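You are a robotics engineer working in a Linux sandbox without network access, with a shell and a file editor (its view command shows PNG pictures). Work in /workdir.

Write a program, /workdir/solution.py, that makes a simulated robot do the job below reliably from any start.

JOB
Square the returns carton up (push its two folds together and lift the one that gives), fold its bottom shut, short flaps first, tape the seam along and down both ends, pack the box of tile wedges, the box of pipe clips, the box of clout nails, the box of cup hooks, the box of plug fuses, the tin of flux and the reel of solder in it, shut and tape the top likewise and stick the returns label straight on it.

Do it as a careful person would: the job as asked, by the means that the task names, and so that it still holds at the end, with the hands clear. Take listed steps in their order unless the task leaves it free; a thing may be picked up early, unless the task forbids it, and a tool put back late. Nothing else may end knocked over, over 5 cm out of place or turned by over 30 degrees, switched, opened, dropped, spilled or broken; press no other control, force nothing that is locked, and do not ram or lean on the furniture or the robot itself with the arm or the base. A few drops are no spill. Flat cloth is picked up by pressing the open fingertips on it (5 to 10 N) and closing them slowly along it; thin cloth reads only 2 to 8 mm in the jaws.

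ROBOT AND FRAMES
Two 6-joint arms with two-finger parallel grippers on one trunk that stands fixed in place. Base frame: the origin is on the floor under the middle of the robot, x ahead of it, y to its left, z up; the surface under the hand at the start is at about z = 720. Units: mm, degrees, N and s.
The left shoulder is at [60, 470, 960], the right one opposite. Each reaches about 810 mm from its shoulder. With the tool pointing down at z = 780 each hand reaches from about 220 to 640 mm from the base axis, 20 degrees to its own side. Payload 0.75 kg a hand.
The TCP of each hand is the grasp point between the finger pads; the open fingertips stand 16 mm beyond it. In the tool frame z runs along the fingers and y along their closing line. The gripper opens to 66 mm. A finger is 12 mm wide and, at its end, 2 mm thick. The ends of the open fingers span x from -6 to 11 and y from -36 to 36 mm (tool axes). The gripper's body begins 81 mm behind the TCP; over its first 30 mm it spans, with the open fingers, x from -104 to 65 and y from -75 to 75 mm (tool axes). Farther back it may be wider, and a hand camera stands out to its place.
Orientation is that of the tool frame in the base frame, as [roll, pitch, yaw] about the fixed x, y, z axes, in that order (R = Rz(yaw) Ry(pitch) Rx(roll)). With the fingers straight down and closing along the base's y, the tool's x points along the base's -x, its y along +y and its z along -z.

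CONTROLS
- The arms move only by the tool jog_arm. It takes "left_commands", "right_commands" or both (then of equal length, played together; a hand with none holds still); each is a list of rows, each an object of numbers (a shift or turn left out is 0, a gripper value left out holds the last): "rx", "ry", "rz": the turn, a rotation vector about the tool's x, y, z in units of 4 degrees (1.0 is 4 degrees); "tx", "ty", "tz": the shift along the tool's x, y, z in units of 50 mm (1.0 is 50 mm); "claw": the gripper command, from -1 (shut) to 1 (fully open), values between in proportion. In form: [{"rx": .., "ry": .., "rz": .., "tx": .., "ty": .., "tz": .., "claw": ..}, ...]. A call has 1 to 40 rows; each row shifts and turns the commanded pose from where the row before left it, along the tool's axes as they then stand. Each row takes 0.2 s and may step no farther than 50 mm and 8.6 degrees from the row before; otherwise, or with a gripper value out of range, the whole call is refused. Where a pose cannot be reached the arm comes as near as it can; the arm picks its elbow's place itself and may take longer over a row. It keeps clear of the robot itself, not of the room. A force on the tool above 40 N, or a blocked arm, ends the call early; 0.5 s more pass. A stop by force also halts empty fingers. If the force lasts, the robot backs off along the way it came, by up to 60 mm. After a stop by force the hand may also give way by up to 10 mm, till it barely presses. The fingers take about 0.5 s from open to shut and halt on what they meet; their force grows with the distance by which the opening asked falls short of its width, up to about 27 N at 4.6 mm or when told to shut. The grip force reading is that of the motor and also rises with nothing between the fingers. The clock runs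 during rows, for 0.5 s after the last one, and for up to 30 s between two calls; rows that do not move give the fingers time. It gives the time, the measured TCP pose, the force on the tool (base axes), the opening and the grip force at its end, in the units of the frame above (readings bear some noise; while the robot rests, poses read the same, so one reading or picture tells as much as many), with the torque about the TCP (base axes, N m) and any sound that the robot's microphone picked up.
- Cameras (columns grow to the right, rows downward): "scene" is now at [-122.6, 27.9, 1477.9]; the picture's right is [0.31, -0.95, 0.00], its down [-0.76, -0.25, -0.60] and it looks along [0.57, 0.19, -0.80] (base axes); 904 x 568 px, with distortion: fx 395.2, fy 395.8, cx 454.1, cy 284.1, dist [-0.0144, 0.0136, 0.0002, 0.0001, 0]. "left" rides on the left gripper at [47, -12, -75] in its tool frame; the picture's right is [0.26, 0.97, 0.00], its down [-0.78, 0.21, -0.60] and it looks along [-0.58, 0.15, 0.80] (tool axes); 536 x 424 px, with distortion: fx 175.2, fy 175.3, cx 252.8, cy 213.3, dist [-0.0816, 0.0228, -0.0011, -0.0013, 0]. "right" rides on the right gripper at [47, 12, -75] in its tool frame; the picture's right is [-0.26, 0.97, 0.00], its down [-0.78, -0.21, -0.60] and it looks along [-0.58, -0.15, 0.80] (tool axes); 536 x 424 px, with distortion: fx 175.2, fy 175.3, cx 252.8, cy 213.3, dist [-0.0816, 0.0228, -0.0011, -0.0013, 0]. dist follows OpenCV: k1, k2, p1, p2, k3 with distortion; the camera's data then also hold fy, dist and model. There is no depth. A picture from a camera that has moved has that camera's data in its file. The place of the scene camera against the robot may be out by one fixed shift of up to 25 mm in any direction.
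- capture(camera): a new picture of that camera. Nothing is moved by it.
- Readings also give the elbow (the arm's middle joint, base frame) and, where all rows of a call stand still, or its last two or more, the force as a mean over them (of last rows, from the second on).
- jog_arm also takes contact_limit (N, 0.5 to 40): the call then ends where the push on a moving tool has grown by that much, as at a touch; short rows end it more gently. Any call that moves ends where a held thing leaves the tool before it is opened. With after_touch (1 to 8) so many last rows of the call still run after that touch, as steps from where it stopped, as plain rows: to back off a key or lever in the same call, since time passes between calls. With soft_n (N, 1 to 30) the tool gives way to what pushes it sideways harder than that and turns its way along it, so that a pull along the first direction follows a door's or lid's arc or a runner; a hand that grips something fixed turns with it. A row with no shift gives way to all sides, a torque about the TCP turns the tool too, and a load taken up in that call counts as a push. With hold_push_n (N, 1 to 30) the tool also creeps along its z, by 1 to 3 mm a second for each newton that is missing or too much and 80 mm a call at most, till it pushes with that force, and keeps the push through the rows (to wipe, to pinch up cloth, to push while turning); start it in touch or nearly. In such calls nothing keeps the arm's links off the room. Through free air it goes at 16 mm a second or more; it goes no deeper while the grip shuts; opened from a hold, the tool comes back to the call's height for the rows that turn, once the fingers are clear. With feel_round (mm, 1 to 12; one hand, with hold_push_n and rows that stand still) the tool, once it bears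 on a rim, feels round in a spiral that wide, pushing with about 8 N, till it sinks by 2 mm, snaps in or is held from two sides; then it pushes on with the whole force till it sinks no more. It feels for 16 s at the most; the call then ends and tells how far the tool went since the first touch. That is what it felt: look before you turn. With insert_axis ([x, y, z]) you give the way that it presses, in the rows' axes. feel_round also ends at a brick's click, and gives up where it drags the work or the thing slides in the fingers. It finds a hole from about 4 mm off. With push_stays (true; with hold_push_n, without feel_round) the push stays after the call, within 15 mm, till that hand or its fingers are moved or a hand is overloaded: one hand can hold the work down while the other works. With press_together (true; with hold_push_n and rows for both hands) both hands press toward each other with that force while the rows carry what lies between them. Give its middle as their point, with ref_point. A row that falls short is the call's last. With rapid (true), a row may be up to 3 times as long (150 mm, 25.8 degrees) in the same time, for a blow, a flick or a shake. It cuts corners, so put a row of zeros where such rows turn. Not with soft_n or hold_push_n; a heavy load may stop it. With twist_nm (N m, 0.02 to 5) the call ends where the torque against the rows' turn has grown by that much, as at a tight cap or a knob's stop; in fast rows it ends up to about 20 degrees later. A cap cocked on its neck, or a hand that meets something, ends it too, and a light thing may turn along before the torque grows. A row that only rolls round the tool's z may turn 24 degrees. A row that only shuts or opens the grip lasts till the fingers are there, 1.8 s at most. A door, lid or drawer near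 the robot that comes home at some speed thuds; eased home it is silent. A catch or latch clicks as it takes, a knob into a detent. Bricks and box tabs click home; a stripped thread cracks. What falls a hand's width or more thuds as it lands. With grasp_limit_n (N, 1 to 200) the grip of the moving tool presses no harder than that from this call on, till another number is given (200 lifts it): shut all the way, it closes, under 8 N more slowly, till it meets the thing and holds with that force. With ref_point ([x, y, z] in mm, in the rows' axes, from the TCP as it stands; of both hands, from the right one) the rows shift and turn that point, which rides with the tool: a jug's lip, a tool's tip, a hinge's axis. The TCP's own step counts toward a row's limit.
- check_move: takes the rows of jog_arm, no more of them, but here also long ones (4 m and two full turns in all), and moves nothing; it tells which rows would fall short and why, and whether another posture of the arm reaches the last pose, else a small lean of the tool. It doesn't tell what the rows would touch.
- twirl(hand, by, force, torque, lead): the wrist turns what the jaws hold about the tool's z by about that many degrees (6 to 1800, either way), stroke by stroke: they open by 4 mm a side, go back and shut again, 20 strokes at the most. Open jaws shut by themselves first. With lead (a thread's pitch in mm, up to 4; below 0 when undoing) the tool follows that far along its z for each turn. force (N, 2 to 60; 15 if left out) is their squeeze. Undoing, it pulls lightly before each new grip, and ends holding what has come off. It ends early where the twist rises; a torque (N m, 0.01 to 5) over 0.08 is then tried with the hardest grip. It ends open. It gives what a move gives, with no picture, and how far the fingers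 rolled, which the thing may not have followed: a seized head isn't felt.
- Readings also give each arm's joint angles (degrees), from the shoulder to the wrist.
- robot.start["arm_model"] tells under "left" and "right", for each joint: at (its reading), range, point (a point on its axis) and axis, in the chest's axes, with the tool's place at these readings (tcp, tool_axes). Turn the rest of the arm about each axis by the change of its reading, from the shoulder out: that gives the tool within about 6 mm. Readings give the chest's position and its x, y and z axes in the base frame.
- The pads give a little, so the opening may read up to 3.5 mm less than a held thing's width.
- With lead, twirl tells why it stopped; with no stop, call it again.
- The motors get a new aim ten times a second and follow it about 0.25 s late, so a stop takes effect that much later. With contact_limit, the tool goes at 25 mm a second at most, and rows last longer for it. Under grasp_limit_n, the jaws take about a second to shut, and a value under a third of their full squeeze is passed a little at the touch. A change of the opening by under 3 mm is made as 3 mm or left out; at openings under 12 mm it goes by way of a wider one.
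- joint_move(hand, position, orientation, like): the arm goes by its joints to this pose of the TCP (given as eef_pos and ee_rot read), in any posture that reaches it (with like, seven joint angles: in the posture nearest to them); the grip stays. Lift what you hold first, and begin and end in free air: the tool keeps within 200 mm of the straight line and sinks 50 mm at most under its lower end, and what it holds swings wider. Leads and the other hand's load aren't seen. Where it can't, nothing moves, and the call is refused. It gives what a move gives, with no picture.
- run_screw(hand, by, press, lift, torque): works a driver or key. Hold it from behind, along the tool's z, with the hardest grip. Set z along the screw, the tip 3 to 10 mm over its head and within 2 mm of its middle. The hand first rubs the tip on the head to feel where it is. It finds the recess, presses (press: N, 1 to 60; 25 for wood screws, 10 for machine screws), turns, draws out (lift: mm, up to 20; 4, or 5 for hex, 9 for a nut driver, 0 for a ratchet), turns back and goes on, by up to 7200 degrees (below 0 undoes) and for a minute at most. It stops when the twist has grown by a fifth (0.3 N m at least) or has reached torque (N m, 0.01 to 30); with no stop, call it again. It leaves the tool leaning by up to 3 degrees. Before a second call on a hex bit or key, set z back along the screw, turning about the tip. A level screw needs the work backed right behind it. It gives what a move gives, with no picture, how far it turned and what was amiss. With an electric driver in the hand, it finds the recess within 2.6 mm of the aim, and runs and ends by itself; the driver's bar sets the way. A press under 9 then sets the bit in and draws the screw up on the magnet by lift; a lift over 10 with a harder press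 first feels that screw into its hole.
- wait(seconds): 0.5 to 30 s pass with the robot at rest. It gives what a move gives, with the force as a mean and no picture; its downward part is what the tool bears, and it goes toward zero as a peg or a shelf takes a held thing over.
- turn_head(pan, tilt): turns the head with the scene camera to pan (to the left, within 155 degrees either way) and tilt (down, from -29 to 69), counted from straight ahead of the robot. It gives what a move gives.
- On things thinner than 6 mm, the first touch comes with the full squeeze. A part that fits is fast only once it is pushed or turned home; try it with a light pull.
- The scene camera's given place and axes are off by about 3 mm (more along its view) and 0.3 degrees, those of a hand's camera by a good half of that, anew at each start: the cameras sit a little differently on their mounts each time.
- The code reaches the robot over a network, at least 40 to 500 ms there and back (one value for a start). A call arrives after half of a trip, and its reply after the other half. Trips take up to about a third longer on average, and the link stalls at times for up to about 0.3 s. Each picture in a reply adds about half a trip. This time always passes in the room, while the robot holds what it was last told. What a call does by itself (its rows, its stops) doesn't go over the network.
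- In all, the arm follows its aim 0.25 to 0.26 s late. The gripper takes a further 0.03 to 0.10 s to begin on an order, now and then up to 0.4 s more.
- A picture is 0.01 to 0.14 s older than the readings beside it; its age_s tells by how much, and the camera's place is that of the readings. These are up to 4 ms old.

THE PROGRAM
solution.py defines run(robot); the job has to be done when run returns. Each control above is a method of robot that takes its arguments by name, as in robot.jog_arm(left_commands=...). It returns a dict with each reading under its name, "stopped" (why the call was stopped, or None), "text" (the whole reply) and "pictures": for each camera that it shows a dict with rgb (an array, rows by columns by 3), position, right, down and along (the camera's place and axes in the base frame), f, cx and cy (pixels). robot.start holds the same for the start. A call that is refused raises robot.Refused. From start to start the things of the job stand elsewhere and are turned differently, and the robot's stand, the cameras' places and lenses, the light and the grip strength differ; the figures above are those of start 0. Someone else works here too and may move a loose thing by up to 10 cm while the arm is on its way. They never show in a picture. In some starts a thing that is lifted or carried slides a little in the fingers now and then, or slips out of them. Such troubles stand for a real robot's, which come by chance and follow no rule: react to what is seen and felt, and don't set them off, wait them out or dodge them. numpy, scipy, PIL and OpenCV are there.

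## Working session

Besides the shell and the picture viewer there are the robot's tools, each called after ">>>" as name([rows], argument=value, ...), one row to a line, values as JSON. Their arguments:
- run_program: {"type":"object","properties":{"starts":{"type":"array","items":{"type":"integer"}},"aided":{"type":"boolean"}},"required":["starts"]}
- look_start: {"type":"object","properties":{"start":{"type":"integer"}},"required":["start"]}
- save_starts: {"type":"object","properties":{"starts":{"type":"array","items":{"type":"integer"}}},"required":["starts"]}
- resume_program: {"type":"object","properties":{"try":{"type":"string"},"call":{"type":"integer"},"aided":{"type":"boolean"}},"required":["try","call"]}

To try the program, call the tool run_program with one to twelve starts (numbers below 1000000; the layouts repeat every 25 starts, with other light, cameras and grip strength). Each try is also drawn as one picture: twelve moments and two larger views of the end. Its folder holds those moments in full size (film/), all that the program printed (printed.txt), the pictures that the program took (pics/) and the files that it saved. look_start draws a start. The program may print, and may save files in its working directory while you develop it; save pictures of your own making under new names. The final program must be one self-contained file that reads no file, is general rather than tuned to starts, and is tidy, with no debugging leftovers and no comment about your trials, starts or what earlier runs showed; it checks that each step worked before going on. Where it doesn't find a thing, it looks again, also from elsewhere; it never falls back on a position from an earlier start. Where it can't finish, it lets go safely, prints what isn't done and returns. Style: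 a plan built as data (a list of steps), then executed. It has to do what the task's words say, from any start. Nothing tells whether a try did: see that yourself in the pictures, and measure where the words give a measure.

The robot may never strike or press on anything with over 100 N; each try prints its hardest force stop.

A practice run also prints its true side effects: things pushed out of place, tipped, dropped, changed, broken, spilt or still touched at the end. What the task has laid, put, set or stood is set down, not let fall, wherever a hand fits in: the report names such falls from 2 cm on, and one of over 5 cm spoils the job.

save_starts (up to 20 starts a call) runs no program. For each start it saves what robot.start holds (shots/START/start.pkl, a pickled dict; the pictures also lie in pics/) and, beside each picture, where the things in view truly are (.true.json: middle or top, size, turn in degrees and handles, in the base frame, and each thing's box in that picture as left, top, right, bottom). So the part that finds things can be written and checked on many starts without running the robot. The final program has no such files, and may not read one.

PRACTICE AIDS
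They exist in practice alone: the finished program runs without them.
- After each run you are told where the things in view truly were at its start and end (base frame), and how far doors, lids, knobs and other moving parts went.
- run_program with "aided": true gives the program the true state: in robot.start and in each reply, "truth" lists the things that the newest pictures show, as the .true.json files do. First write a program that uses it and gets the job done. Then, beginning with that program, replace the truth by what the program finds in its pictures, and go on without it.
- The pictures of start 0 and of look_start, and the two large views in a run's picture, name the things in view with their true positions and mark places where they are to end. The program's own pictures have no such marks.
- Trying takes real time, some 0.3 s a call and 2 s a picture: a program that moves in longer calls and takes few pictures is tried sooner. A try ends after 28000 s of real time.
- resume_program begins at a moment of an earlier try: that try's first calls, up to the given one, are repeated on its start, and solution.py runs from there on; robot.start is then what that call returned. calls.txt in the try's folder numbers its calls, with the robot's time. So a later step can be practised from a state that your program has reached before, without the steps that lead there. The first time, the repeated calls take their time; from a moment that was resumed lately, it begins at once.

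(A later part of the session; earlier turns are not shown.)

```bash
cd /workdir; ls; ls src w; wc -l src/*.py; cat w/b.sh; cat w/lg.sh; cat w/st.py
```

```text
old
pics
runs
shots
solution.py
src
start0
w
x
src:
a_geom.py
b_motion.py
c_sight.py
d_space.py
dev.py
e_carton.py
f_looks.py
g_eyes.py
h_bench.py
i_wares.py
j_tube.py
k_flaps.py
l_tape.py
m_label.py
z_plan.py

w:
all0.jpg
all18.jpg
all9.jpg
b.sh
ba.py
boxfit.py
caldesign.py
caldesign2.py
caltest.py
cloud.pk
cm.py
col.py
dr.py
dry
dry.py
dry2.py
ends.py
feat.py
fm.py
jfit.py
kp.py
lay.py
layouts.pk
lg.sh
lib.py
m.jpg
m.png
m1.jpg
m2.jpg
mklay.py
mont.py
off.py
off.txt
s1.txt
s2.txt
sag.py
sag2.py
sites.py
sites2.py
sites3.py
slots.py
st.py
sub.py
sum.py
surv.py
t1.py
t10.py
t11.py
t12.py
t13.py
t14.py
t15.pk
t15.py
t16.py
t17.py
t18.py
t2.py
t20.py
t21.py
t22.py
t23.py
t24.py
t3.py
t30.py
t4.py
t40.py
t41.py
t42.py
t43.py
t44.py
t45.py
t46.py
t5.py
t50.py
t51.pk
t51.py
t52.py
t53.pk
t53.py
t54.pk
t54.py
t55.pk
t55.py
t56.py
t57.py
t6.py
t7.py
t8.py
t9.py
trail.py
vis.py
z.py
   208 src/a_geom.py
   253 src/b_motion.py
   198 src/c_sight.py
   270 src/d_space.py
    95 src/dev.py
    58 src/e_carton.py
    88 src/f_looks.py
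   196 src/g_eyes.py
   265 src/h_bench.py
   316 src/i_wares.py
   277 src/j_tube.py
   249 src/k_flaps.py
   156 src/l_tape.py
   110 src/m_label.py
    96 src/z_plan.py
  2835 total
#!/bin/bash
# b.sh LAST ONCE [RUNDIR STEP] : build a dev solution.py (stop after step LAST; ONCE=max tries or 0; resume at STEP)
cd /workdir
python3 - "$@" <<'Q'
import sys,pickle,base64,glob,os
a=b=''
if len(sys.argv)>3:
    d=sorted(glob.glob(f'runs/{sys.argv[3]}*'))[-1]; n,a,b=pickle.load(open(f'{d}/state{int(sys.argv[4]):02d}.pk','rb')); a,b=(base64.b64encode(x).decode() for x in(a,b)); print('resume',d[5:],'call',n)
src=''.join(open(f).read() for f in sorted(glob.glob('src/[a-z]_*.py')))+f'\nLAST,ONCE={sys.argv[1]},{sys.argv[2]}\nRESUME={a!r}\nRESUME0={b!r}\n'+open('src/dev.py').read()+(open(os.environ['EXP']).read() if os.environ.get('EXP') else '')
compile(src,'solution.py','exec'); open('solution.py','w').write(src)
Q
python3 - <<'Q'
import os,pickle,runpy
os.chdir('/workdir/w/dry'); G=runpy.run_path('/workdir/solution.py')
class R: start=pickle.load(open('/workdir/shots/7/start.pkl','rb'))
G['Dev'](R)
Q
#!/bin/bash
# lg.sh RUN[:START] [STEP]
IFS=: read a b <<< "$1"
R=$(ls -d /workdir/runs/$(printf %03d $a)_start${b:-*} | tail -1)
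sed -E 's/ (bbf|btf|fbf|ftf|lbf|ltf|rbf|rtf)=-?[01]\b//g; s/ w0//g; s/ r[01] / /g; s/ t0//; s/  +/ /g; s/; the commanded pose.*//' $R/log.txt | awk -v s="$2" '/^== /{on=($2==s)} s==""||on' | grep -v "${V:-travel\|feel_t\|back_out\|grip [LR]\|^ \[[0-9]*[slr]\]$}" | cut -c1-${W:-170}
# load(run,start,step) -> Dev bench at that state (offline)
exec(open('/workdir/w/lib.py').read())
import base64
LAST=ONCE=0; RESUME=RESUME0=b''
os.chdir('/workdir/w/dry'); exec(open('/workdir/src/dev.py').read())
def load(run,start,step):
    global RESUME,RESUME0
    n,a,b=pickle.load(open(f'/workdir/runs/{run:03d}_start{start}/state{step:02d}.pk','rb')); RESUME,RESUME0=base64.b64encode(a),base64.b64encode(b)
    r=_R(); r.start=None; d=Dev(r); B[:]=[d]; d.say=print; return d
```

```bash
cd /workdir; cat src/b_motion.py; cat src/j_tube.py
```

```text
# ---------------------------------------------------------------- moving the arms

STIFFNESS = vec(75, 265, 227, 80, 150, 12)
# How far each joint rests from its aim: by its load, by friction and by friction under load; and the doubt in that.
LAG = np.array([[0, 0.08, 0.04, 0.3, 0.15, 0], [0.12, 0.2, 0.1, 0.25, 0.2, 0.2], [0, 0.07, 0.09, 0, 0, 0]]).T
LAG_DOUBT = np.array([[0.01, 0.08, 0.06, 0.6, 0.5, 0.01], [0.08] * 6, [0.01, 0.03, 0.03, 0.01, 0.01, 0.01]]).T
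OPEN, SHUT = 66.0, 0.0
NO_PUSH = np.zeros(3)
Way = namedtuple('Way', 'pose opening push', defaults=(None, NO_PUSH))
Knot = namedtuple('Knot', 'q opening push', defaults=(None, NO_PUSH))
Load = namedtuple('Load', 'balls weight centre point up')
NO_LOAD = Load(np.zeros((0, 4)), 0.0, np.zeros(3), TIP * Z, None)


def gravity_torques(side, q):
    k = links(side, q)
    fore = unit(k.wrist - k.elbow)
    masses = [(0.8, (SHOULDER[side] + k.elbow) / 2, 2), (0.45, k.elbow + 120 * fore, 3),
              (0.35, k.wrist - 40 * fore, 4), (0.8, k.wrist + 85 * k.tool.R[:, 2], 6)]
    origins = [SHOULDER[side], SHOULDER[side], k.elbow, k.wrist, k.wrist, k.wrist]
    out = np.zeros(6)
    for mass, at, joints in masses:
        for i in range(joints):
            arm, axis = at - origins[i], k.axes[i]
            out[i] += 9.81e-3 * mass * (arm[0] * axis[1] - arm[1] * axis[0])
    return out


def lag_terms(side, q, drag):
    weight = gravity_torques(side, q)
    return np.column_stack([weight, -drag, -drag * np.abs(weight)])


def across(orders):
    """Joint aims of the arms (row, arm, joint), changed so that a wrist passes its straight posture in one pure step.

    Returns all but the first, each with the number of the row that it stems from."""
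    orders[..., 4] = np.copysign(np.maximum(np.abs(orders[..., 4]), 2), orders[..., 4])
    out, stems = [], []
    for i, (a, b) in enumerate(zip(orders, orders[1:])):
        passing = a[:, 4] * b[:, 4] < 0
        for end in (a, b) if passing.any() else ():
            out.append((a + b) / 2)
            out[-1][passing, 4] = np.copysign(2, end[passing, 4])
        out.append(b)
        stems += [i] * (len(out) - len(stems))
    return list(zip(out, stems))


class Arm:
    """One arm: turns true tool poses into commands and readings into true poses."""

    def __init__(self, side):
        self.side = side
        self.zero, self.base, self.mount = np.zeros(6), np.zeros(3), np.zeros(6)
        self.sent = self.order = self.aim = self.q = None
        self.lag, self.rests, self.exact = LAG.copy(), [], False
        self.load, self.borne, self.held, self.trail = NO_LOAD, 0.0, None, []
        self.drag, self.push, self.opening = np.zeros(6), np.zeros(3), OPEN

    def read(self, reply):
        side = self.side
        self.q = np.delete(reply[side + '_joint angles'], 2)
        self.raw = Pose(vec(*reply[side + '_eef_pos']), from_euler(reply[side + '_ee_rot']))
        self.force = vec(*reply[side + '_contact_force'])
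        self.width = reply[side + '_gripper_width']

    def restart(self):
        """Takes the measured pose for the commanded one, as the robot does after a stop."""
        self.sent, self.order, self.aim, self.exact = self.raw, self.q, self.q, False
        self.drag, self.push = np.zeros(6), np.zeros(3)

    def fall_short(self, before, after, text):
        """Works out what stays commanded when a row between two joint aims ends as a reply's text tells."""
        short = re.search(r'short by ([\d.]+)', text)
        length = norm(links(self.side, before).tool.p - links(self.side, after).tool.p) + 1e-6
        self.order = after + min(float(short.group(1)) / length if short else 0, 1) * (before - after)
        if short and abs(self.q[4]) < 5:
            self.order += (self.q[3] - self.order[3]) * vec(0, 0, 0, 1, 0, -1)
        self.sent, self.exact = links(self.side, self.order).tool, False

    def true_pose(self, q):
        return links(self.side, q + self.zero).tool.shifted(self.base)

    @property
    def pose(self):
        return self.true_pose(self.q)

    @property
    def goal(self):
        return self.true_pose(self.aim)

    def options(self, pose):
        return postures(self.side, pose.shifted(-self.base)) - self.zero

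    def solve(self, pose, near):
        q = min(self.options(pose), key=lambda a: np.abs(a - near).sum())
        if margin(q) < 1:
            raise OutOfReach(f'the {self.side} hand cannot reach {pose.p.round()}')
        return q

    def learn(self):
        """Refits the joints' lag to where the arm has come to rest in free air."""
        if self.borne or abs(self.q[4]) < 12 or self.q[2] < 35 or np.abs(self.q - self.order).max() > 4:
            return
        self.rests.append((lag_terms(self.side, self.q, self.drag), self.q - self.order))
        terms, errors = map(np.array, zip(*self.rests))
        for i in range(6):
            prior = (0.3 / LAG_DOUBT[i]) ** 2
            self.lag[i] = np.linalg.solve(terms[:, i].T @ terms[:, i] + np.diag(prior),
                                          terms[:, i].T @ errors[:, i] + prior * LAG[i])

    def head_for(self, knot):
        """The joint aims that make the soft joints stand at a knot while the tool bears its load and pushes."""
        self.drag = np.clip(self.drag + (knot.q - self.aim) / 0.4, -1, 1)
        self.aim, self.push = knot.q, knot.push
        self.borne += np.clip(self.load.weight - self.borne, -1.5, 1.5)
        R, lift = links(self.side, self.aim).tool.R, self.borne * Z
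        torque = np.cross(R @ self.load.point, self.push) + np.cross(R @ self.load.centre, lift)
        give = np.degrees(jacobian(self.side, self.aim).T @ np.append(self.push + lift, torque) / 1000 / STIFFNESS)
        order = self.aim + give - (self.lag * lag_terms(self.side, self.aim, self.drag)).sum(1)
        order[2] = max(order[2], UPPER_BEND + 6)
        return np.clip(order, LIMITS[:, 0] + 0.5, LIMITS[:, 1] - 0.5)

    def row(self, order, opening):
        """The row for jog_arm that leads on to the given joint aims."""
        delta = self.sent.inverse() @ links(self.side, order).tool
        turn = to_rotvec(delta.R)
        part = min(1, 49.5 / (norm(delta.p) + 1e-9), 8.55 / (norm(turn) + 1e-9))
        shift, turn = part * delta.p, part * turn
        self.sent, self.order = self.sent @ Pose(shift, from_rotvec(turn)), order
        row = dict(zip(('tx', 'ty', 'tz', 'rx', 'ry', 'rz'), [*(shift / 50).tolist(), *(turn / 4).tolist()]))
        if opening is not None:
            row['claw'], self.opening = claw(opening), opening
        return row


def slack(knots):
    """Knots that leave the jaws as they are and do not push."""
    return [Knot(knot.q) for knot in knots]


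def moved(side, knots, shift):
    """Knots with the tool shifted a little."""
    def move(q):
        slopes = jacobian(side, q) * np.repeat((1, 200), 3)[:, None]
        return q + np.degrees(np.linalg.solve(slopes.T @ slopes + 100 * np.eye(6), shift @ slopes[:3]))

    return [knot._replace(q=move(knot.q)) for knot in knots]


def claw(opening):
    return float(2 * opening / OPEN - 1)


class Rig:
    """The robot with both arms."""

    def __init__(self, robot):
        self.robot = robot
        self.arms = {side: Arm(side) for side in SIDES}
        self.left, self.right = self.arms['left'], self.arms['right']
        self.head_shift, self.head_mount, self.whites, self.heard = np.zeros(3), np.zeros(6), {}, ''
        for arm in self.arms.values():
            arm.read(robot.start)
            arm.restart()

    def call(self, control, **arguments):
        reply = getattr(self.robot, control)(**arguments)
        if 'left_eef_pos' in reply:
            for arm in self.arms.values():
                arm.read(reply)
        self.heard += reply.get('heard') or ''
        if reply.get('stopped'):
            for arm in self.arms.values():
                arm.restart()
            raise Trouble(reply['stopped'])
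        return reply

    def move(self, step=30, turn=6, **ways):
        """Takes one or both hands straight to a pose or Way each."""
        ways = {side: way if isinstance(way, Way) else Way(way) for side, way in ways.items()}
        count = max(max(norm(way.pose.p - self.arms[side].goal.p) / 25, way.pose.angle_to(self.arms[side].goal) / 8, 1)
                    for side, way in ways.items())
        knots = {}
        for side, way in ways.items():
            arm = self.arms[side]
            knots[side] = [Knot(arm.aim)]
            for f in np.linspace(0, 1, math.ceil(count) + 1)[1:]:
                q = arm.solve(arm.goal.toward(way.pose, f), knots[side][-1].q)
                knots[side].append(Knot(q, way.opening, arm.push + f * (way.push - arm.push)))
        self.follow(step, turn, **{side: run[1:] for side, run in knots.items()})

    def follow(self, step=30, turn=6, **knots):
        """Takes one or both arms through Knots, side by side, at most step mm and turn degrees in a row."""
        rows = {side: [] for side in knots}
        last = {side: Knot(self.arms[side].aim, None, self.arms[side].push) for side in knots}
        for pair in zip(*knots.values()):
            target = dict(zip(knots, pair))
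            count = max(self.rows_needed(side, last[side], knot, step, turn) for side, knot in target.items())
            for side, (q, opening, push) in target.items():
                rows[side] += [Knot(last[side].q + f * (q - last[side].q), opening,
                                    last[side].push + f * (push - last[side].push)) for f in np.arange(1, count + 1) / count]
            last = target
        self.play(rows)

    @staticmethod
    def rows_needed(side, a, b, step, turn):
        poses = [links(side, q).tool for q in np.linspace(a.q, b.q, 5)]
        pace = max(max(norm(u.p - v.p) / step, u.angle_to(v) / turn) for u, v in zip(poses, poses[1:]))
        return math.ceil(max(4 * pace, np.abs(b.q - a.q).max() / 8, norm(b.push - a.push) / 5, 1) - 0.05)

    def play(self, knots, tries=3):
        """Sends one row for each knot. An arm that sticks at its straight wrist is bent through it from where it is."""
        arms = [self.arms[side] for side in knots]
        for arm in arms:
            arm.trail += [knot.q for knot in knots[arm.side]]
        orders = [[arm.order] + [arm.head_for(knot) for knot in knots[arm.side]] for arm in arms]
        rows = across(np.array(orders).swapaxes(0, 1))
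        while rows:
            passed = [[arm.order for arm in arms]] + [order for order, _ in rows[:40]]
            reply = self.call('jog_arm', **{arm.side + '_commands': [arm.row(order[i], knots[arm.side][stem].opening)
                                                                    for order, stem in rows[:40]] for i, arm in enumerate(arms)})
            short = {key.split()[0]: text for key, text in reply.items() if 'out of reach' in key}
            if not short:
                rows = rows[40:]
                continue
            number, tries = min(int(re.search(r'\d+', text).group()) for text in short.values()), tries - 1
            for arm, before, after in zip(arms, passed[number - 1], passed[number]):
                arm.fall_short(before, after, short.get(arm.side, ''))
            if not tries or any(abs(self.arms[side].q[4]) > 5 for side in short):
                for arm in arms:
                    arm.aim, arm.push = arm.q, NO_PUSH
                raise Trouble('an arm fell short at ' + ' and '.join(short.values()))
            through = np.array([arm.order for arm in arms])
            through[:, 4] = passed[number][:, 4]
            rows = [(through, rows[number - 1][1])] + rows[number - 1:]

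    def pin(self, side):
        """Tells the robot an arm's present aim outright, so that it is known exactly again."""
        arm = self.arms[side]
        pose = links(side, arm.order).tool
        self.call('joint_move', hand=side, position=pose.p.tolist(), orientation=to_euler(pose.R),
                  like=np.insert(arm.order, 2, 0).tolist())
        arm.sent, arm.exact = pose, True

    def grip(self, **openings):
        """Sets the jaws' openings while the hands stay as they are."""
        self.call('jog_arm', **{side + '_commands': [{'claw': claw(opening)}] for side, opening in openings.items()})
        for side, opening in openings.items():
            self.arms[side].opening = opening



# ---------------------------------------------------------------- squaring the carton and standing it up

VEE, FLAT, OVERBENT, NEARER = 20, 8, 133, -25
PINCH = vec(-107, 0, 87)
UNDER_SLAB = block(WORLD, (-300, -700, TABLE), (175, 700, 830))


def stop_station(pose, blocks, angle, force=0, gap=0, up=0):
    """The shut left fingertips as a stop at the left fold, and later low on the wall that rises from it."""
    c, s = cos_sin(angle)
    rise, tilt = np.interp(angle, (40, 50, 92), (-3, 16, 28)), np.interp(angle, (12, 40, 50, 92), (28, 7, 7, 46))
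    point = vec(NEARER, 122 - max(rise, 0) * c + 4 * s, np.interp(angle, (8, 15), (2, 1)) if angle <= 40 else 4 + rise * s)
    pitches, rolls = family((-10, 0, 10, 20), (0, 180)).T
    R = np.array([pose.R @ rot_x(-tilt) @ rot_y(-pitch) @ DOWN @ rot_z(roll) for pitch, roll in zip(pitches, rolls)])
    push = pose.R @ vec(0, -force, np.interp(angle, (8, 15, 30, 40, 50, 60, 80), (0, -3, -3, 0, 2, -1, 0)) * (force > 0))
    return Station(tips_at(pose @ (point + (0, gap, up)), R), SHUT, push, blocks, (), np.abs(pitches) / 30)


def outer_finger(pose, blocks, angle, y, z, push):
    """The open right jaws, leaning over the carton, with the outer finger's tip at a place beside the right fold."""
    pitches = np.arange(-10, 31, 5)
    R = np.array([pose.R @ rot_x(VEE) @ rot_y(-pitch) @ DOWN for pitch in pitches])
    return Station(tips_at(pose @ (NEARER, y, z) + OPEN / 2 * R[..., 1], R), OPEN, pose.R @ push, blocks, (),
                   np.abs(pitches - min(angle, 90) / 6) / 25)


def poke_station(pose, blocks, angle, force=0, gap=0, up=0):
    """The outer finger's tip on the edge of the right fold, level with its crease, where a push opens it best."""
    c, s = cos_sin(angle)
    return outer_finger(pose, blocks, 0, -120 - 170 * c - 2 * s - gap, 2 + 170 * s + up, force * Y)


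def vee_station(pose, blocks, angle, force=0, down=0, gap=0, up=0):
    """The jaws astride the right fold: the outer finger behind it, the other's tip on top."""
    c, s = cos_sin(angle)
    lap = OPEN * cos_sin(VEE)[1]
    y = -120 - 170 * c - 3.5 * s + lap * min(c / s, math.tan(math.radians(VEE + 5))) * min(1, angle / 15)
    return outer_finger(pose, blocks, angle, y - gap, 11 + 170 * s - lap + up, vec(0, force, -down))


def squaring_paths(bench, tube, blocks):
    """Both hands push the folds together and the right one lifts its fold. It then goes on alone, well past square.

    A flat carton is first opened a little by the fingertips and let down again, so that its creases have given."""
    stop, poke, vee = (partial(station, tube.pose, blocks) for station in (stop_station, poke_station, vee_station))
    start = np.clip(tube.angle, FLAT, 92)
    squeeze = min(20, 6400 / ((tube.pose @ (NEARER, -290, 0))[0] - SHOULDER['right'][0]))
    if start > FLAT:
        pairs = [(stop(start, 0, gap, up), vee(start, 0, 0, gap, up)) for gap, up in ((10, 60), (9, 12), (9, 4))]
    else:
        pairs = [(stop(2, 0, gap, up), poke(2, 0, gap, up - 6)) for gap, up in ((10, 60), (9, 12), (9, 3))]
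        pairs += [(stop(2, force, gap), poke(angle, force, gap)) for angle, force, gap in
                  ((2, 0, 9), (2, 0, 0), (2, squeeze, 0), (8, squeeze, 0), (18, squeeze, 0), (30, squeeze, 0),
                   (20, 6, 0), (FLAT, 4, 0), (FLAT, 0, 0))]
        pairs += [(stop(2), poke(FLAT, 0, 12)), (stop(2), vee(FLAT, 0, 0, 14))]
    pairs.append((stop(start), vee(start)))
    for angle in [a for a in (12, 15, 20, 25, 30, 35, 40, 45, 50, 55, 60, 70, 80, 86) if a > start] + [92]:
        force, down = np.interp(angle, (12, 20, 30, 40, 60), (10, 16, 15, 7, 4)), np.interp(angle, (50, 80, 92), (1, 3, 8))
        pairs.append((stop(angle, force * (angle < 85)), vee(angle, force, down)))
    pairs += [(stop(92, 0, gap, up), pairs[-1][1]) for gap, up in ((25, 30), (70, 90), (120, 150))]
    left, right = map(list, zip(*pairs))
    right += [vee(angle, 2, 7) for angle in (100, 110, 120, 127, OVERBENT)]
    right += [vee(angle, 1, 4) for angle in (127, 120, 110, 100, 90)]
    right += [vee(90, 0, 0, gap, up) for gap, up in ((0, 5), (40, 25), (80, 60))]
    return bench.plan_both(left, right, turn=11)


def feel_table(bench, path):
    """Lowers a hand till it sinks no more, and corrects the arm's height and its path by where that is."""
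    arm = bench.arms[path.side]
    for _ in range(7):
        height = arm.pose.p[2]
        bench.move(**{path.side: arm.goal.shifted(-2.5 * Z)})
        if arm.force[2] > 12 or arm.pose.p[2] > height - 0.7 and arm.pose.p[2] > arm.goal.p[2] + 2:
            break
    half = arm.width / 2 + 2
    error = np.clip((arm.pose @ family((-6, 11), (-half, half), (TIP,)))[:, 2].min() - TABLE, -6, 6)
    arm.base[2] -= error
    path.knots[:] = moved(path.side, path.knots, error * Z)


def crack(bench, paths):
    """Opens the flat carton a little and lets it down. Where it gives, the hands come nearer to each other."""
    def span():
        return bench.carton.pose.R[:, 1] @ (bench.left.pose.p - bench.right.pose.p)

    for path in paths:
        feel_table(bench, path)
    bench.tread(paths, 2, 6, 4)
    flat = span()
    bench.tread(paths, 6, 9, 4)
    gave = span() < flat - 15
    bench.tread(paths, 9, 14, 7)
    if not gave:
        raise Trouble('the folds have not given')


def sight_tube(bench):
    """Finds the lying carton's pose and angle. Once it has opened, it takes a picture from its side to tell them apart."""
    tube, views = bench.carton, [bench.look()]
    while True:
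        seen = max((fit(tube_parts, views, tube.pose.shifted(y * Y), (angle,), size=130)
                    for angle, y in family((2, 35, 65, 92), (0, -40, 40))), key=lambda f: f.weight)
        tube.pose, tube.angle = seen.pose, abs(seen.shape[0])
        if tube.angle <= FLAT or len(views) > 1:
            return
        views.append(bench.peek('left', tube.pose @ (0, 150, 60), tube.pose.R[:, 1]))


def square(bench):
    sight_tube(bench)
    if bench.carton.angle <= FLAT:
        lay_out(bench)
    bench.review()
    left, right = paths = with_room(bench, lambda blocks: squaring_paths(bench, bench.carton, blocks))
    bench.reach_for(*paths)
    bench.tread(paths, 1, 3, 8)
    if bench.carton.angle <= FLAT:
        crack(bench, paths)
    bench.tread(paths, 14 if bench.carton.angle <= FLAT else 3, len(left.knots) - 3, 8, 3)
    if bench.left.pose.p[2] < bench.left.goal.p[2] - 8:
        bench.move(8, left=bench.left.pose.shifted(bench.carton.pose.R @ (0, 25, 0)))
    bench.tread([left], -3, None, 14)
    if bench.right.pose.p[2] < bench.right.goal.p[2] - 4 and bench.right.force[2] < 3:
        raise Trouble('the right hand has lost the fold')
    bench.tread([right], len(left.knots), -8, 10)
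    bench.call('wait', seconds=10)
    bench.tread([right], -8, None, 10)
    bench.carton.angle = 92


def check_square(bench):
    sight_tube(bench)
    if abs(bench.carton.angle - 90) > 7:
        raise Trouble('the carton is not square')


def standing_path(bench, tube, blocks):
    """The right hand pinches the top wall's near flap, turns that end up and sets the carton on its site.

    Returns that path and the room that the carton takes on it."""
    shear = -85 * cos_sin(tube.angle)[0]
    site = work_sites(bench)[0].shifted(-9 * X)
    start, turn = tube.pose @ (0, shear, 0), wrap(yaw_of(site) - 270 - yaw_of(tube.pose))
    drawn = max(start[0], 375), start[1]
    ways = family((340, 370, 400), (-200, -160, -120), (0.3, 0.45, 0.6), (0, 18))
    ways[:, 0] += site.p[0] - 380
    pinch = tips_at(np.tile(PINCH + shear * Y, (len(ways), 1)),
                    np.array([rot_z(skew) @ frame(rot_y(3.4) @ X, x=-Y) for skew in ways[:, 3]]))

    def hanging(f, lift):
        pitch = np.interp(f, (0, 0.55), (11.6, 90))
        c, s = cos_sin(pitch)
        return stack([Pose(vec(*(np.interp(f, (0, 0.1, 0.55, 1), at) for at in zip(start, drawn, (x, y), site.p)),
                               TABLE + HALF_TUBE * s + 88 * c + lift),
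                           tube.pose.R @ rot_z(np.interp(f, (first, 1), (0, turn))) @ rot_y(pitch)) for x, y, first, _ in ways])

    cartons = [hanging(f, np.interp(f, (0, 0.1, 0.45, 0.6), (3, 10, 15, 28))) for f in np.linspace(0, 1, 15)]
    outline = family(np.linspace(-1, 1, 8), np.linspace(-1, 1, 8), (-1, 1)) * (HALF_TUBE, HALF_LENGTH, 88)
    swept = np.array([c.p[:, None] + outline @ c.R.swapaxes(1, 2) for c in cartons[1:]]).swapaxes(0, 1).reshape(len(ways), -1, 3)
    gap = gap_to_blocks(Balls(swept, np.full(swept.shape[1], 4.0)), [*blocks, SLAB])
    cost = np.where(gap > 0, 2 * np.maximum(0, 1 - gap / 20) + ways[:, 3] / 20, np.inf)
    lying = Pose(np.tile(start + 88 * Z, (len(ways), 1)), np.tile(tube.pose.R, (len(ways), 1, 1)))
    reach = [lying @ tips_at(pinch.ahead(TIP).p + d, rot_y(11.6) @ pinch.R) for d in ((-62, 0, 40), (-58, 0, 8), (0, 0, -2))]
    stations = [Station(poses, OPEN, NO_PUSH, blocks, (), cost) for poses in reach]
    stations += [Station(poses @ pinch, SHUT, NO_PUSH, blocks) for poses in cartons + [hanging(1, 12)]]
    stations += [Station(hanging(1, 0) @ pinch, SHUT, -2 * Z, blocks), Station(hanging(1, 70) @ pinch, 30, NO_PUSH, blocks)]
    path = bench.plan('right', stations)
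    low = swept[path.picks[0]][swept[path.picks[0], :, 2] < TABLE + 50]
    return path, Balls(low * (1, 1, 0) + (TABLE + 18) * Z, np.full(len(low), 22.0))


def stand(bench):
    if isinstance(bench.carton, Carton):
        return keep_site(bench, 0)
    bench.review()
    make_room(bench, standing_path(bench, bench.carton, bench.fixtures())[1])
    path, _ = standing_path(bench, bench.carton, bench.things())
    bench.reach_for(path)
    bench.tread([path], 1, 3, 10)
    bench.grip(right=SHUT)
    bench.tread([path], 3, -3, 14, 4)
    bench.tread([path], -3, -1, 6)
    bench.grip(right=30)
    bench.carton = Carton(work_sites(bench)[0], BOTTOM_UP)
    bench.tread([path], -1, None, 15)


def opening_room(bench, pose, spare):
    """The room that the carton and the hands need to square it at a pose and stand it up; None if that cannot be done."""
    fixtures, hulls = bench.fixtures(), [Tube(pose, angle).hull() for angle in (2, OVERBENT)]
    room = joined(*(ground(hull, 4 + spare) for hull in hulls))
    if gap_to_blocks(room, fixtures + [UNDER_SLAB]) < 0:
        return None
    try:
        paths = squaring_paths(bench, Tube(pose, 2), fixtures)
        if min(path.room for path in paths) < spare / 2:
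            return None
        path, swept = standing_path(bench, Tube(pose, 92), fixtures)
    except OutOfReach:
        return None
    if max(p.cost for p in (*paths, path)) > 2.2 - spare / 20:
        return None
    flat, leaning = ground(hulls[0], 10), ground(block(pose, (-HALF_TUBE, 0, 0), (HALF_TUBE, 160, 0)), 10)
    return joined(flat, leaning, swept, room_of(bench, *paths, path))


def opening_place(bench):
    """The nearest pose at which the flat carton can be opened, and the room that it takes on its way and there."""
    now = bench.carton.pose
    room = opening_room(bench, now, 0)
    if room:
        return now, room
    yaw = yaw_of(now)
    moves = family(range(-60, 121, 15), range(-90, 121, 15), (0, -yaw / 2, -yaw))
    for x, y, turn in sorted(moves, key=lambda move: norm(move * (1, 1, 2))):
        pose = Pose(now.p + (x, y, 0), rot_z(yaw + turn))
        lane = joined(*(ground(Tube(now.toward(pose, f), 2).hull(), 4) for f in (0.35, 0.7)))
        room = gap_to_blocks(lane, bench.fixtures()) > 0 and opening_room(bench, pose, 12)
        if room:
            return pose, joined(room, lane)
    raise Trouble('there is no room to open the carton')


def clear_table(bench):
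    """Moves the wares away that lie where the carton is to be worked on, or that no hand could take from beside it."""
    bench.review()
    bottom, packing, _ = work_sites(bench)
    bodies = [ground(Carton(bottom.toward(packing, f), UPRIGHT).body(), 25) for f in (0, 0.5, 1)]
    gun = [ground(box, 45) for box in bench.gun.blocks()]
    bench.reserved = joined(*bodies, *gun)
    blocks = bench.fixtures() + [block(packing, (-134, -99, 0), (134, 99, UPRIGHT + FLAP))]

    def can_take(ware, blocks):
        return any(bench.rate(side, table_stations(ware, ware.pose, blocks)).min() < 3 for side in SIDES)

    shut_in = [ware for ware in bench.loose() if not can_take(ware, blocks) and can_take(ware, bench.fixtures())]
    make_room(bench, joined(opening_place(bench)[1], *bodies), shut_in)


def check_cleared(bench):
    bench.review()
    if any(lies_in(ground(Carton(site, UPRIGHT).body(), 5), ware) for site in work_sites(bench)[:2] for ware in bench.loose()):
        raise Trouble('a ware still lies where the carton is to stand')


def lay_out(bench):
    """Draws the flat carton, with both hands pressed on it, to where it can be opened."""
    bench.review()
    pose, room = opening_place(bench)
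    now = bench.carton.pose
    if pose is now:
        return
    make_room(bench, room)
    now = bench.carton.pose
    leans = family(range(-20, 31, 10), range(-30, 31, 10), (0, 90, 180, 270))
    R = np.array([rot_y(-pitch) @ rot_x(tilt) @ DOWN @ rot_z(roll) for pitch, tilt, roll in leans])

    def stations(spot, blocks):
        pull = 3 * unit(pose @ spot - now @ spot)
        way = [(0, 50, NO_PUSH), (0, 12, NO_PUSH), (0, 2, -6 * Z), *((f, 2, pull - 6 * Z) for f in (0.1, 0.4, 0.7, 1)),
               (1, 12, NO_PUSH), (1, 50, NO_PUSH)]
        return [Station(tips_at(now.toward(pose, f) @ spot + up * Z, R), SHUT, push, blocks, (),
                        np.abs(leans[:, :2]).sum(1) / 60) for f, up, push in way]

    paths = with_room(bench, lambda blocks: bench.plan_both(stations(vec(-10, 70, 8), blocks), stations(vec(-10, -210, 11), blocks)))
    bench.reach_for(*paths)
    bench.tread(paths, 1, None, 7)
    bench.carton.pose = pose


def check_laid_out(bench):
    bench.review()
    if not opening_room(bench, bench.carton.pose, 0):
        raise Trouble('the flat carton does not lie where it can be opened')
```

```bash
cd /workdir; w/lg.sh 97:147 3 | head -70
```

```text
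== 3 square the carton up n=74 t=205 cpu=51
 [75s] C 390,25,722 y-90
 tube 390,-144,0 184
 carton 390,-144,0 -> 391,-143,0 184 q0.95
84 square L 365,4,768 e -1,-1,1 F -1,1,2 R 363,-246,910 e 1,-2,2 F 0,1,2 w66
85 square L 364,-2,762 e -1,2,-1 F -1,3,1 R 357,-234,899 e -5,2,-5 F -1,-1,0 w66
86 square L 364,116,913 e -1,0,0 F 2,-3,-1
!! square the carton up: the right hand has lost the fold
 tube 390,-144,0 184
 carton 390,-144,0 -> 391,-143,0 184 q0.95
100 square L 365,5,767 e -1,0,0 F -1,2,2 R 363,-246,908 e 1,-1,0 F 0,0,1 w66
101 square L 366,-4,763 e 0,1,0 F -2,2,3 R 358,-233,898 e -4,3,-6 F -1,0,0 w66
102 square L 365,113,913 e -1,-2,0 F 3,-3,-2
!! square the carton up: the right hand has lost the fold
 tube 391,-143,0 184
 carton 391,-143,0 -> 391,-143,0 184 q0.95
116 square L 366,5,768 e 0,1,1 F -2,2,3 R 363,-245,910 e 1,-1,1 F 0,0,2 w66
117 square L 367,-4,763 e 1,0,0 F -2,2,2 R 358,-233,899 e -4,3,-5 F -1,0,1 w66
118 square L 363,116,913 e -2,0,-1 F 2,-2,-2
!! square the carton up: the right hand has lost the fold
 tube 391,-143,0 184
 carton 391,-143,0 -> 391,-143,0 184 q0.95
132 square L 365,4,767 e -1,-1,0 F -1,2,2 R 363,-246,908 e 1,-2,-1 F 0,0,2 w66
133 square L 367,-4,764 e 0,1,1 F -2,2,2 R 356,-233,898 e -6,2,-6 F -1,-1,0 w66
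134 square L 366,116,913 e 0,1,0 F 3,-2,-3
!! square the carton up: the right hand has lost the fold
 tube 387,30,1 0
 carton 387,30,1 -> 387,26,0 0 q0.94
 carton 387,26,0 -> 387,27,0 0 q0.94
144 square L 358,166,740 e -3,0,1 F -1,1,2 R 362,-248,752 e -1,-1,0 F 0,1,1 w66
 felt left [-0.5 1.6 -1.6]
 felt right [ 0.5 -1.7 -2.6]
151 crack L 361,153,738 e 0,-3,2 F -2,18,2 R 362,-238,753 e -2,-1,-1 F -1,-17,-2 w66
152 crack L 361,153,738 e 1,-3,2 F -2,20,1 R 367,-213,841 e 4,3,8 F 0,-17,5 w66
153 crack L 362,155,737 e 2,-1,1 F -2,2,4 R 362,-247,758 e -1,-2,0 F -1,-2,3 w66
154 square L 359,166,762 e -2,1,-1 F 1,0,0 R 357,-66,902 e -1,0,-2 F 0,-4,6 w66
155 square L 357,284,912 e -2,-1,-1 F 0,-1,-3
156 square R 353,23,853 e -5,-1,-6 F -4,-5,7 w66
158 square R 358,-152,961 e -1,-1,-3 F 3,2,-1 w66
 [161s] C 392,19,722 y-89 lw=93 rw=93
 tube 390,22,1 93
```

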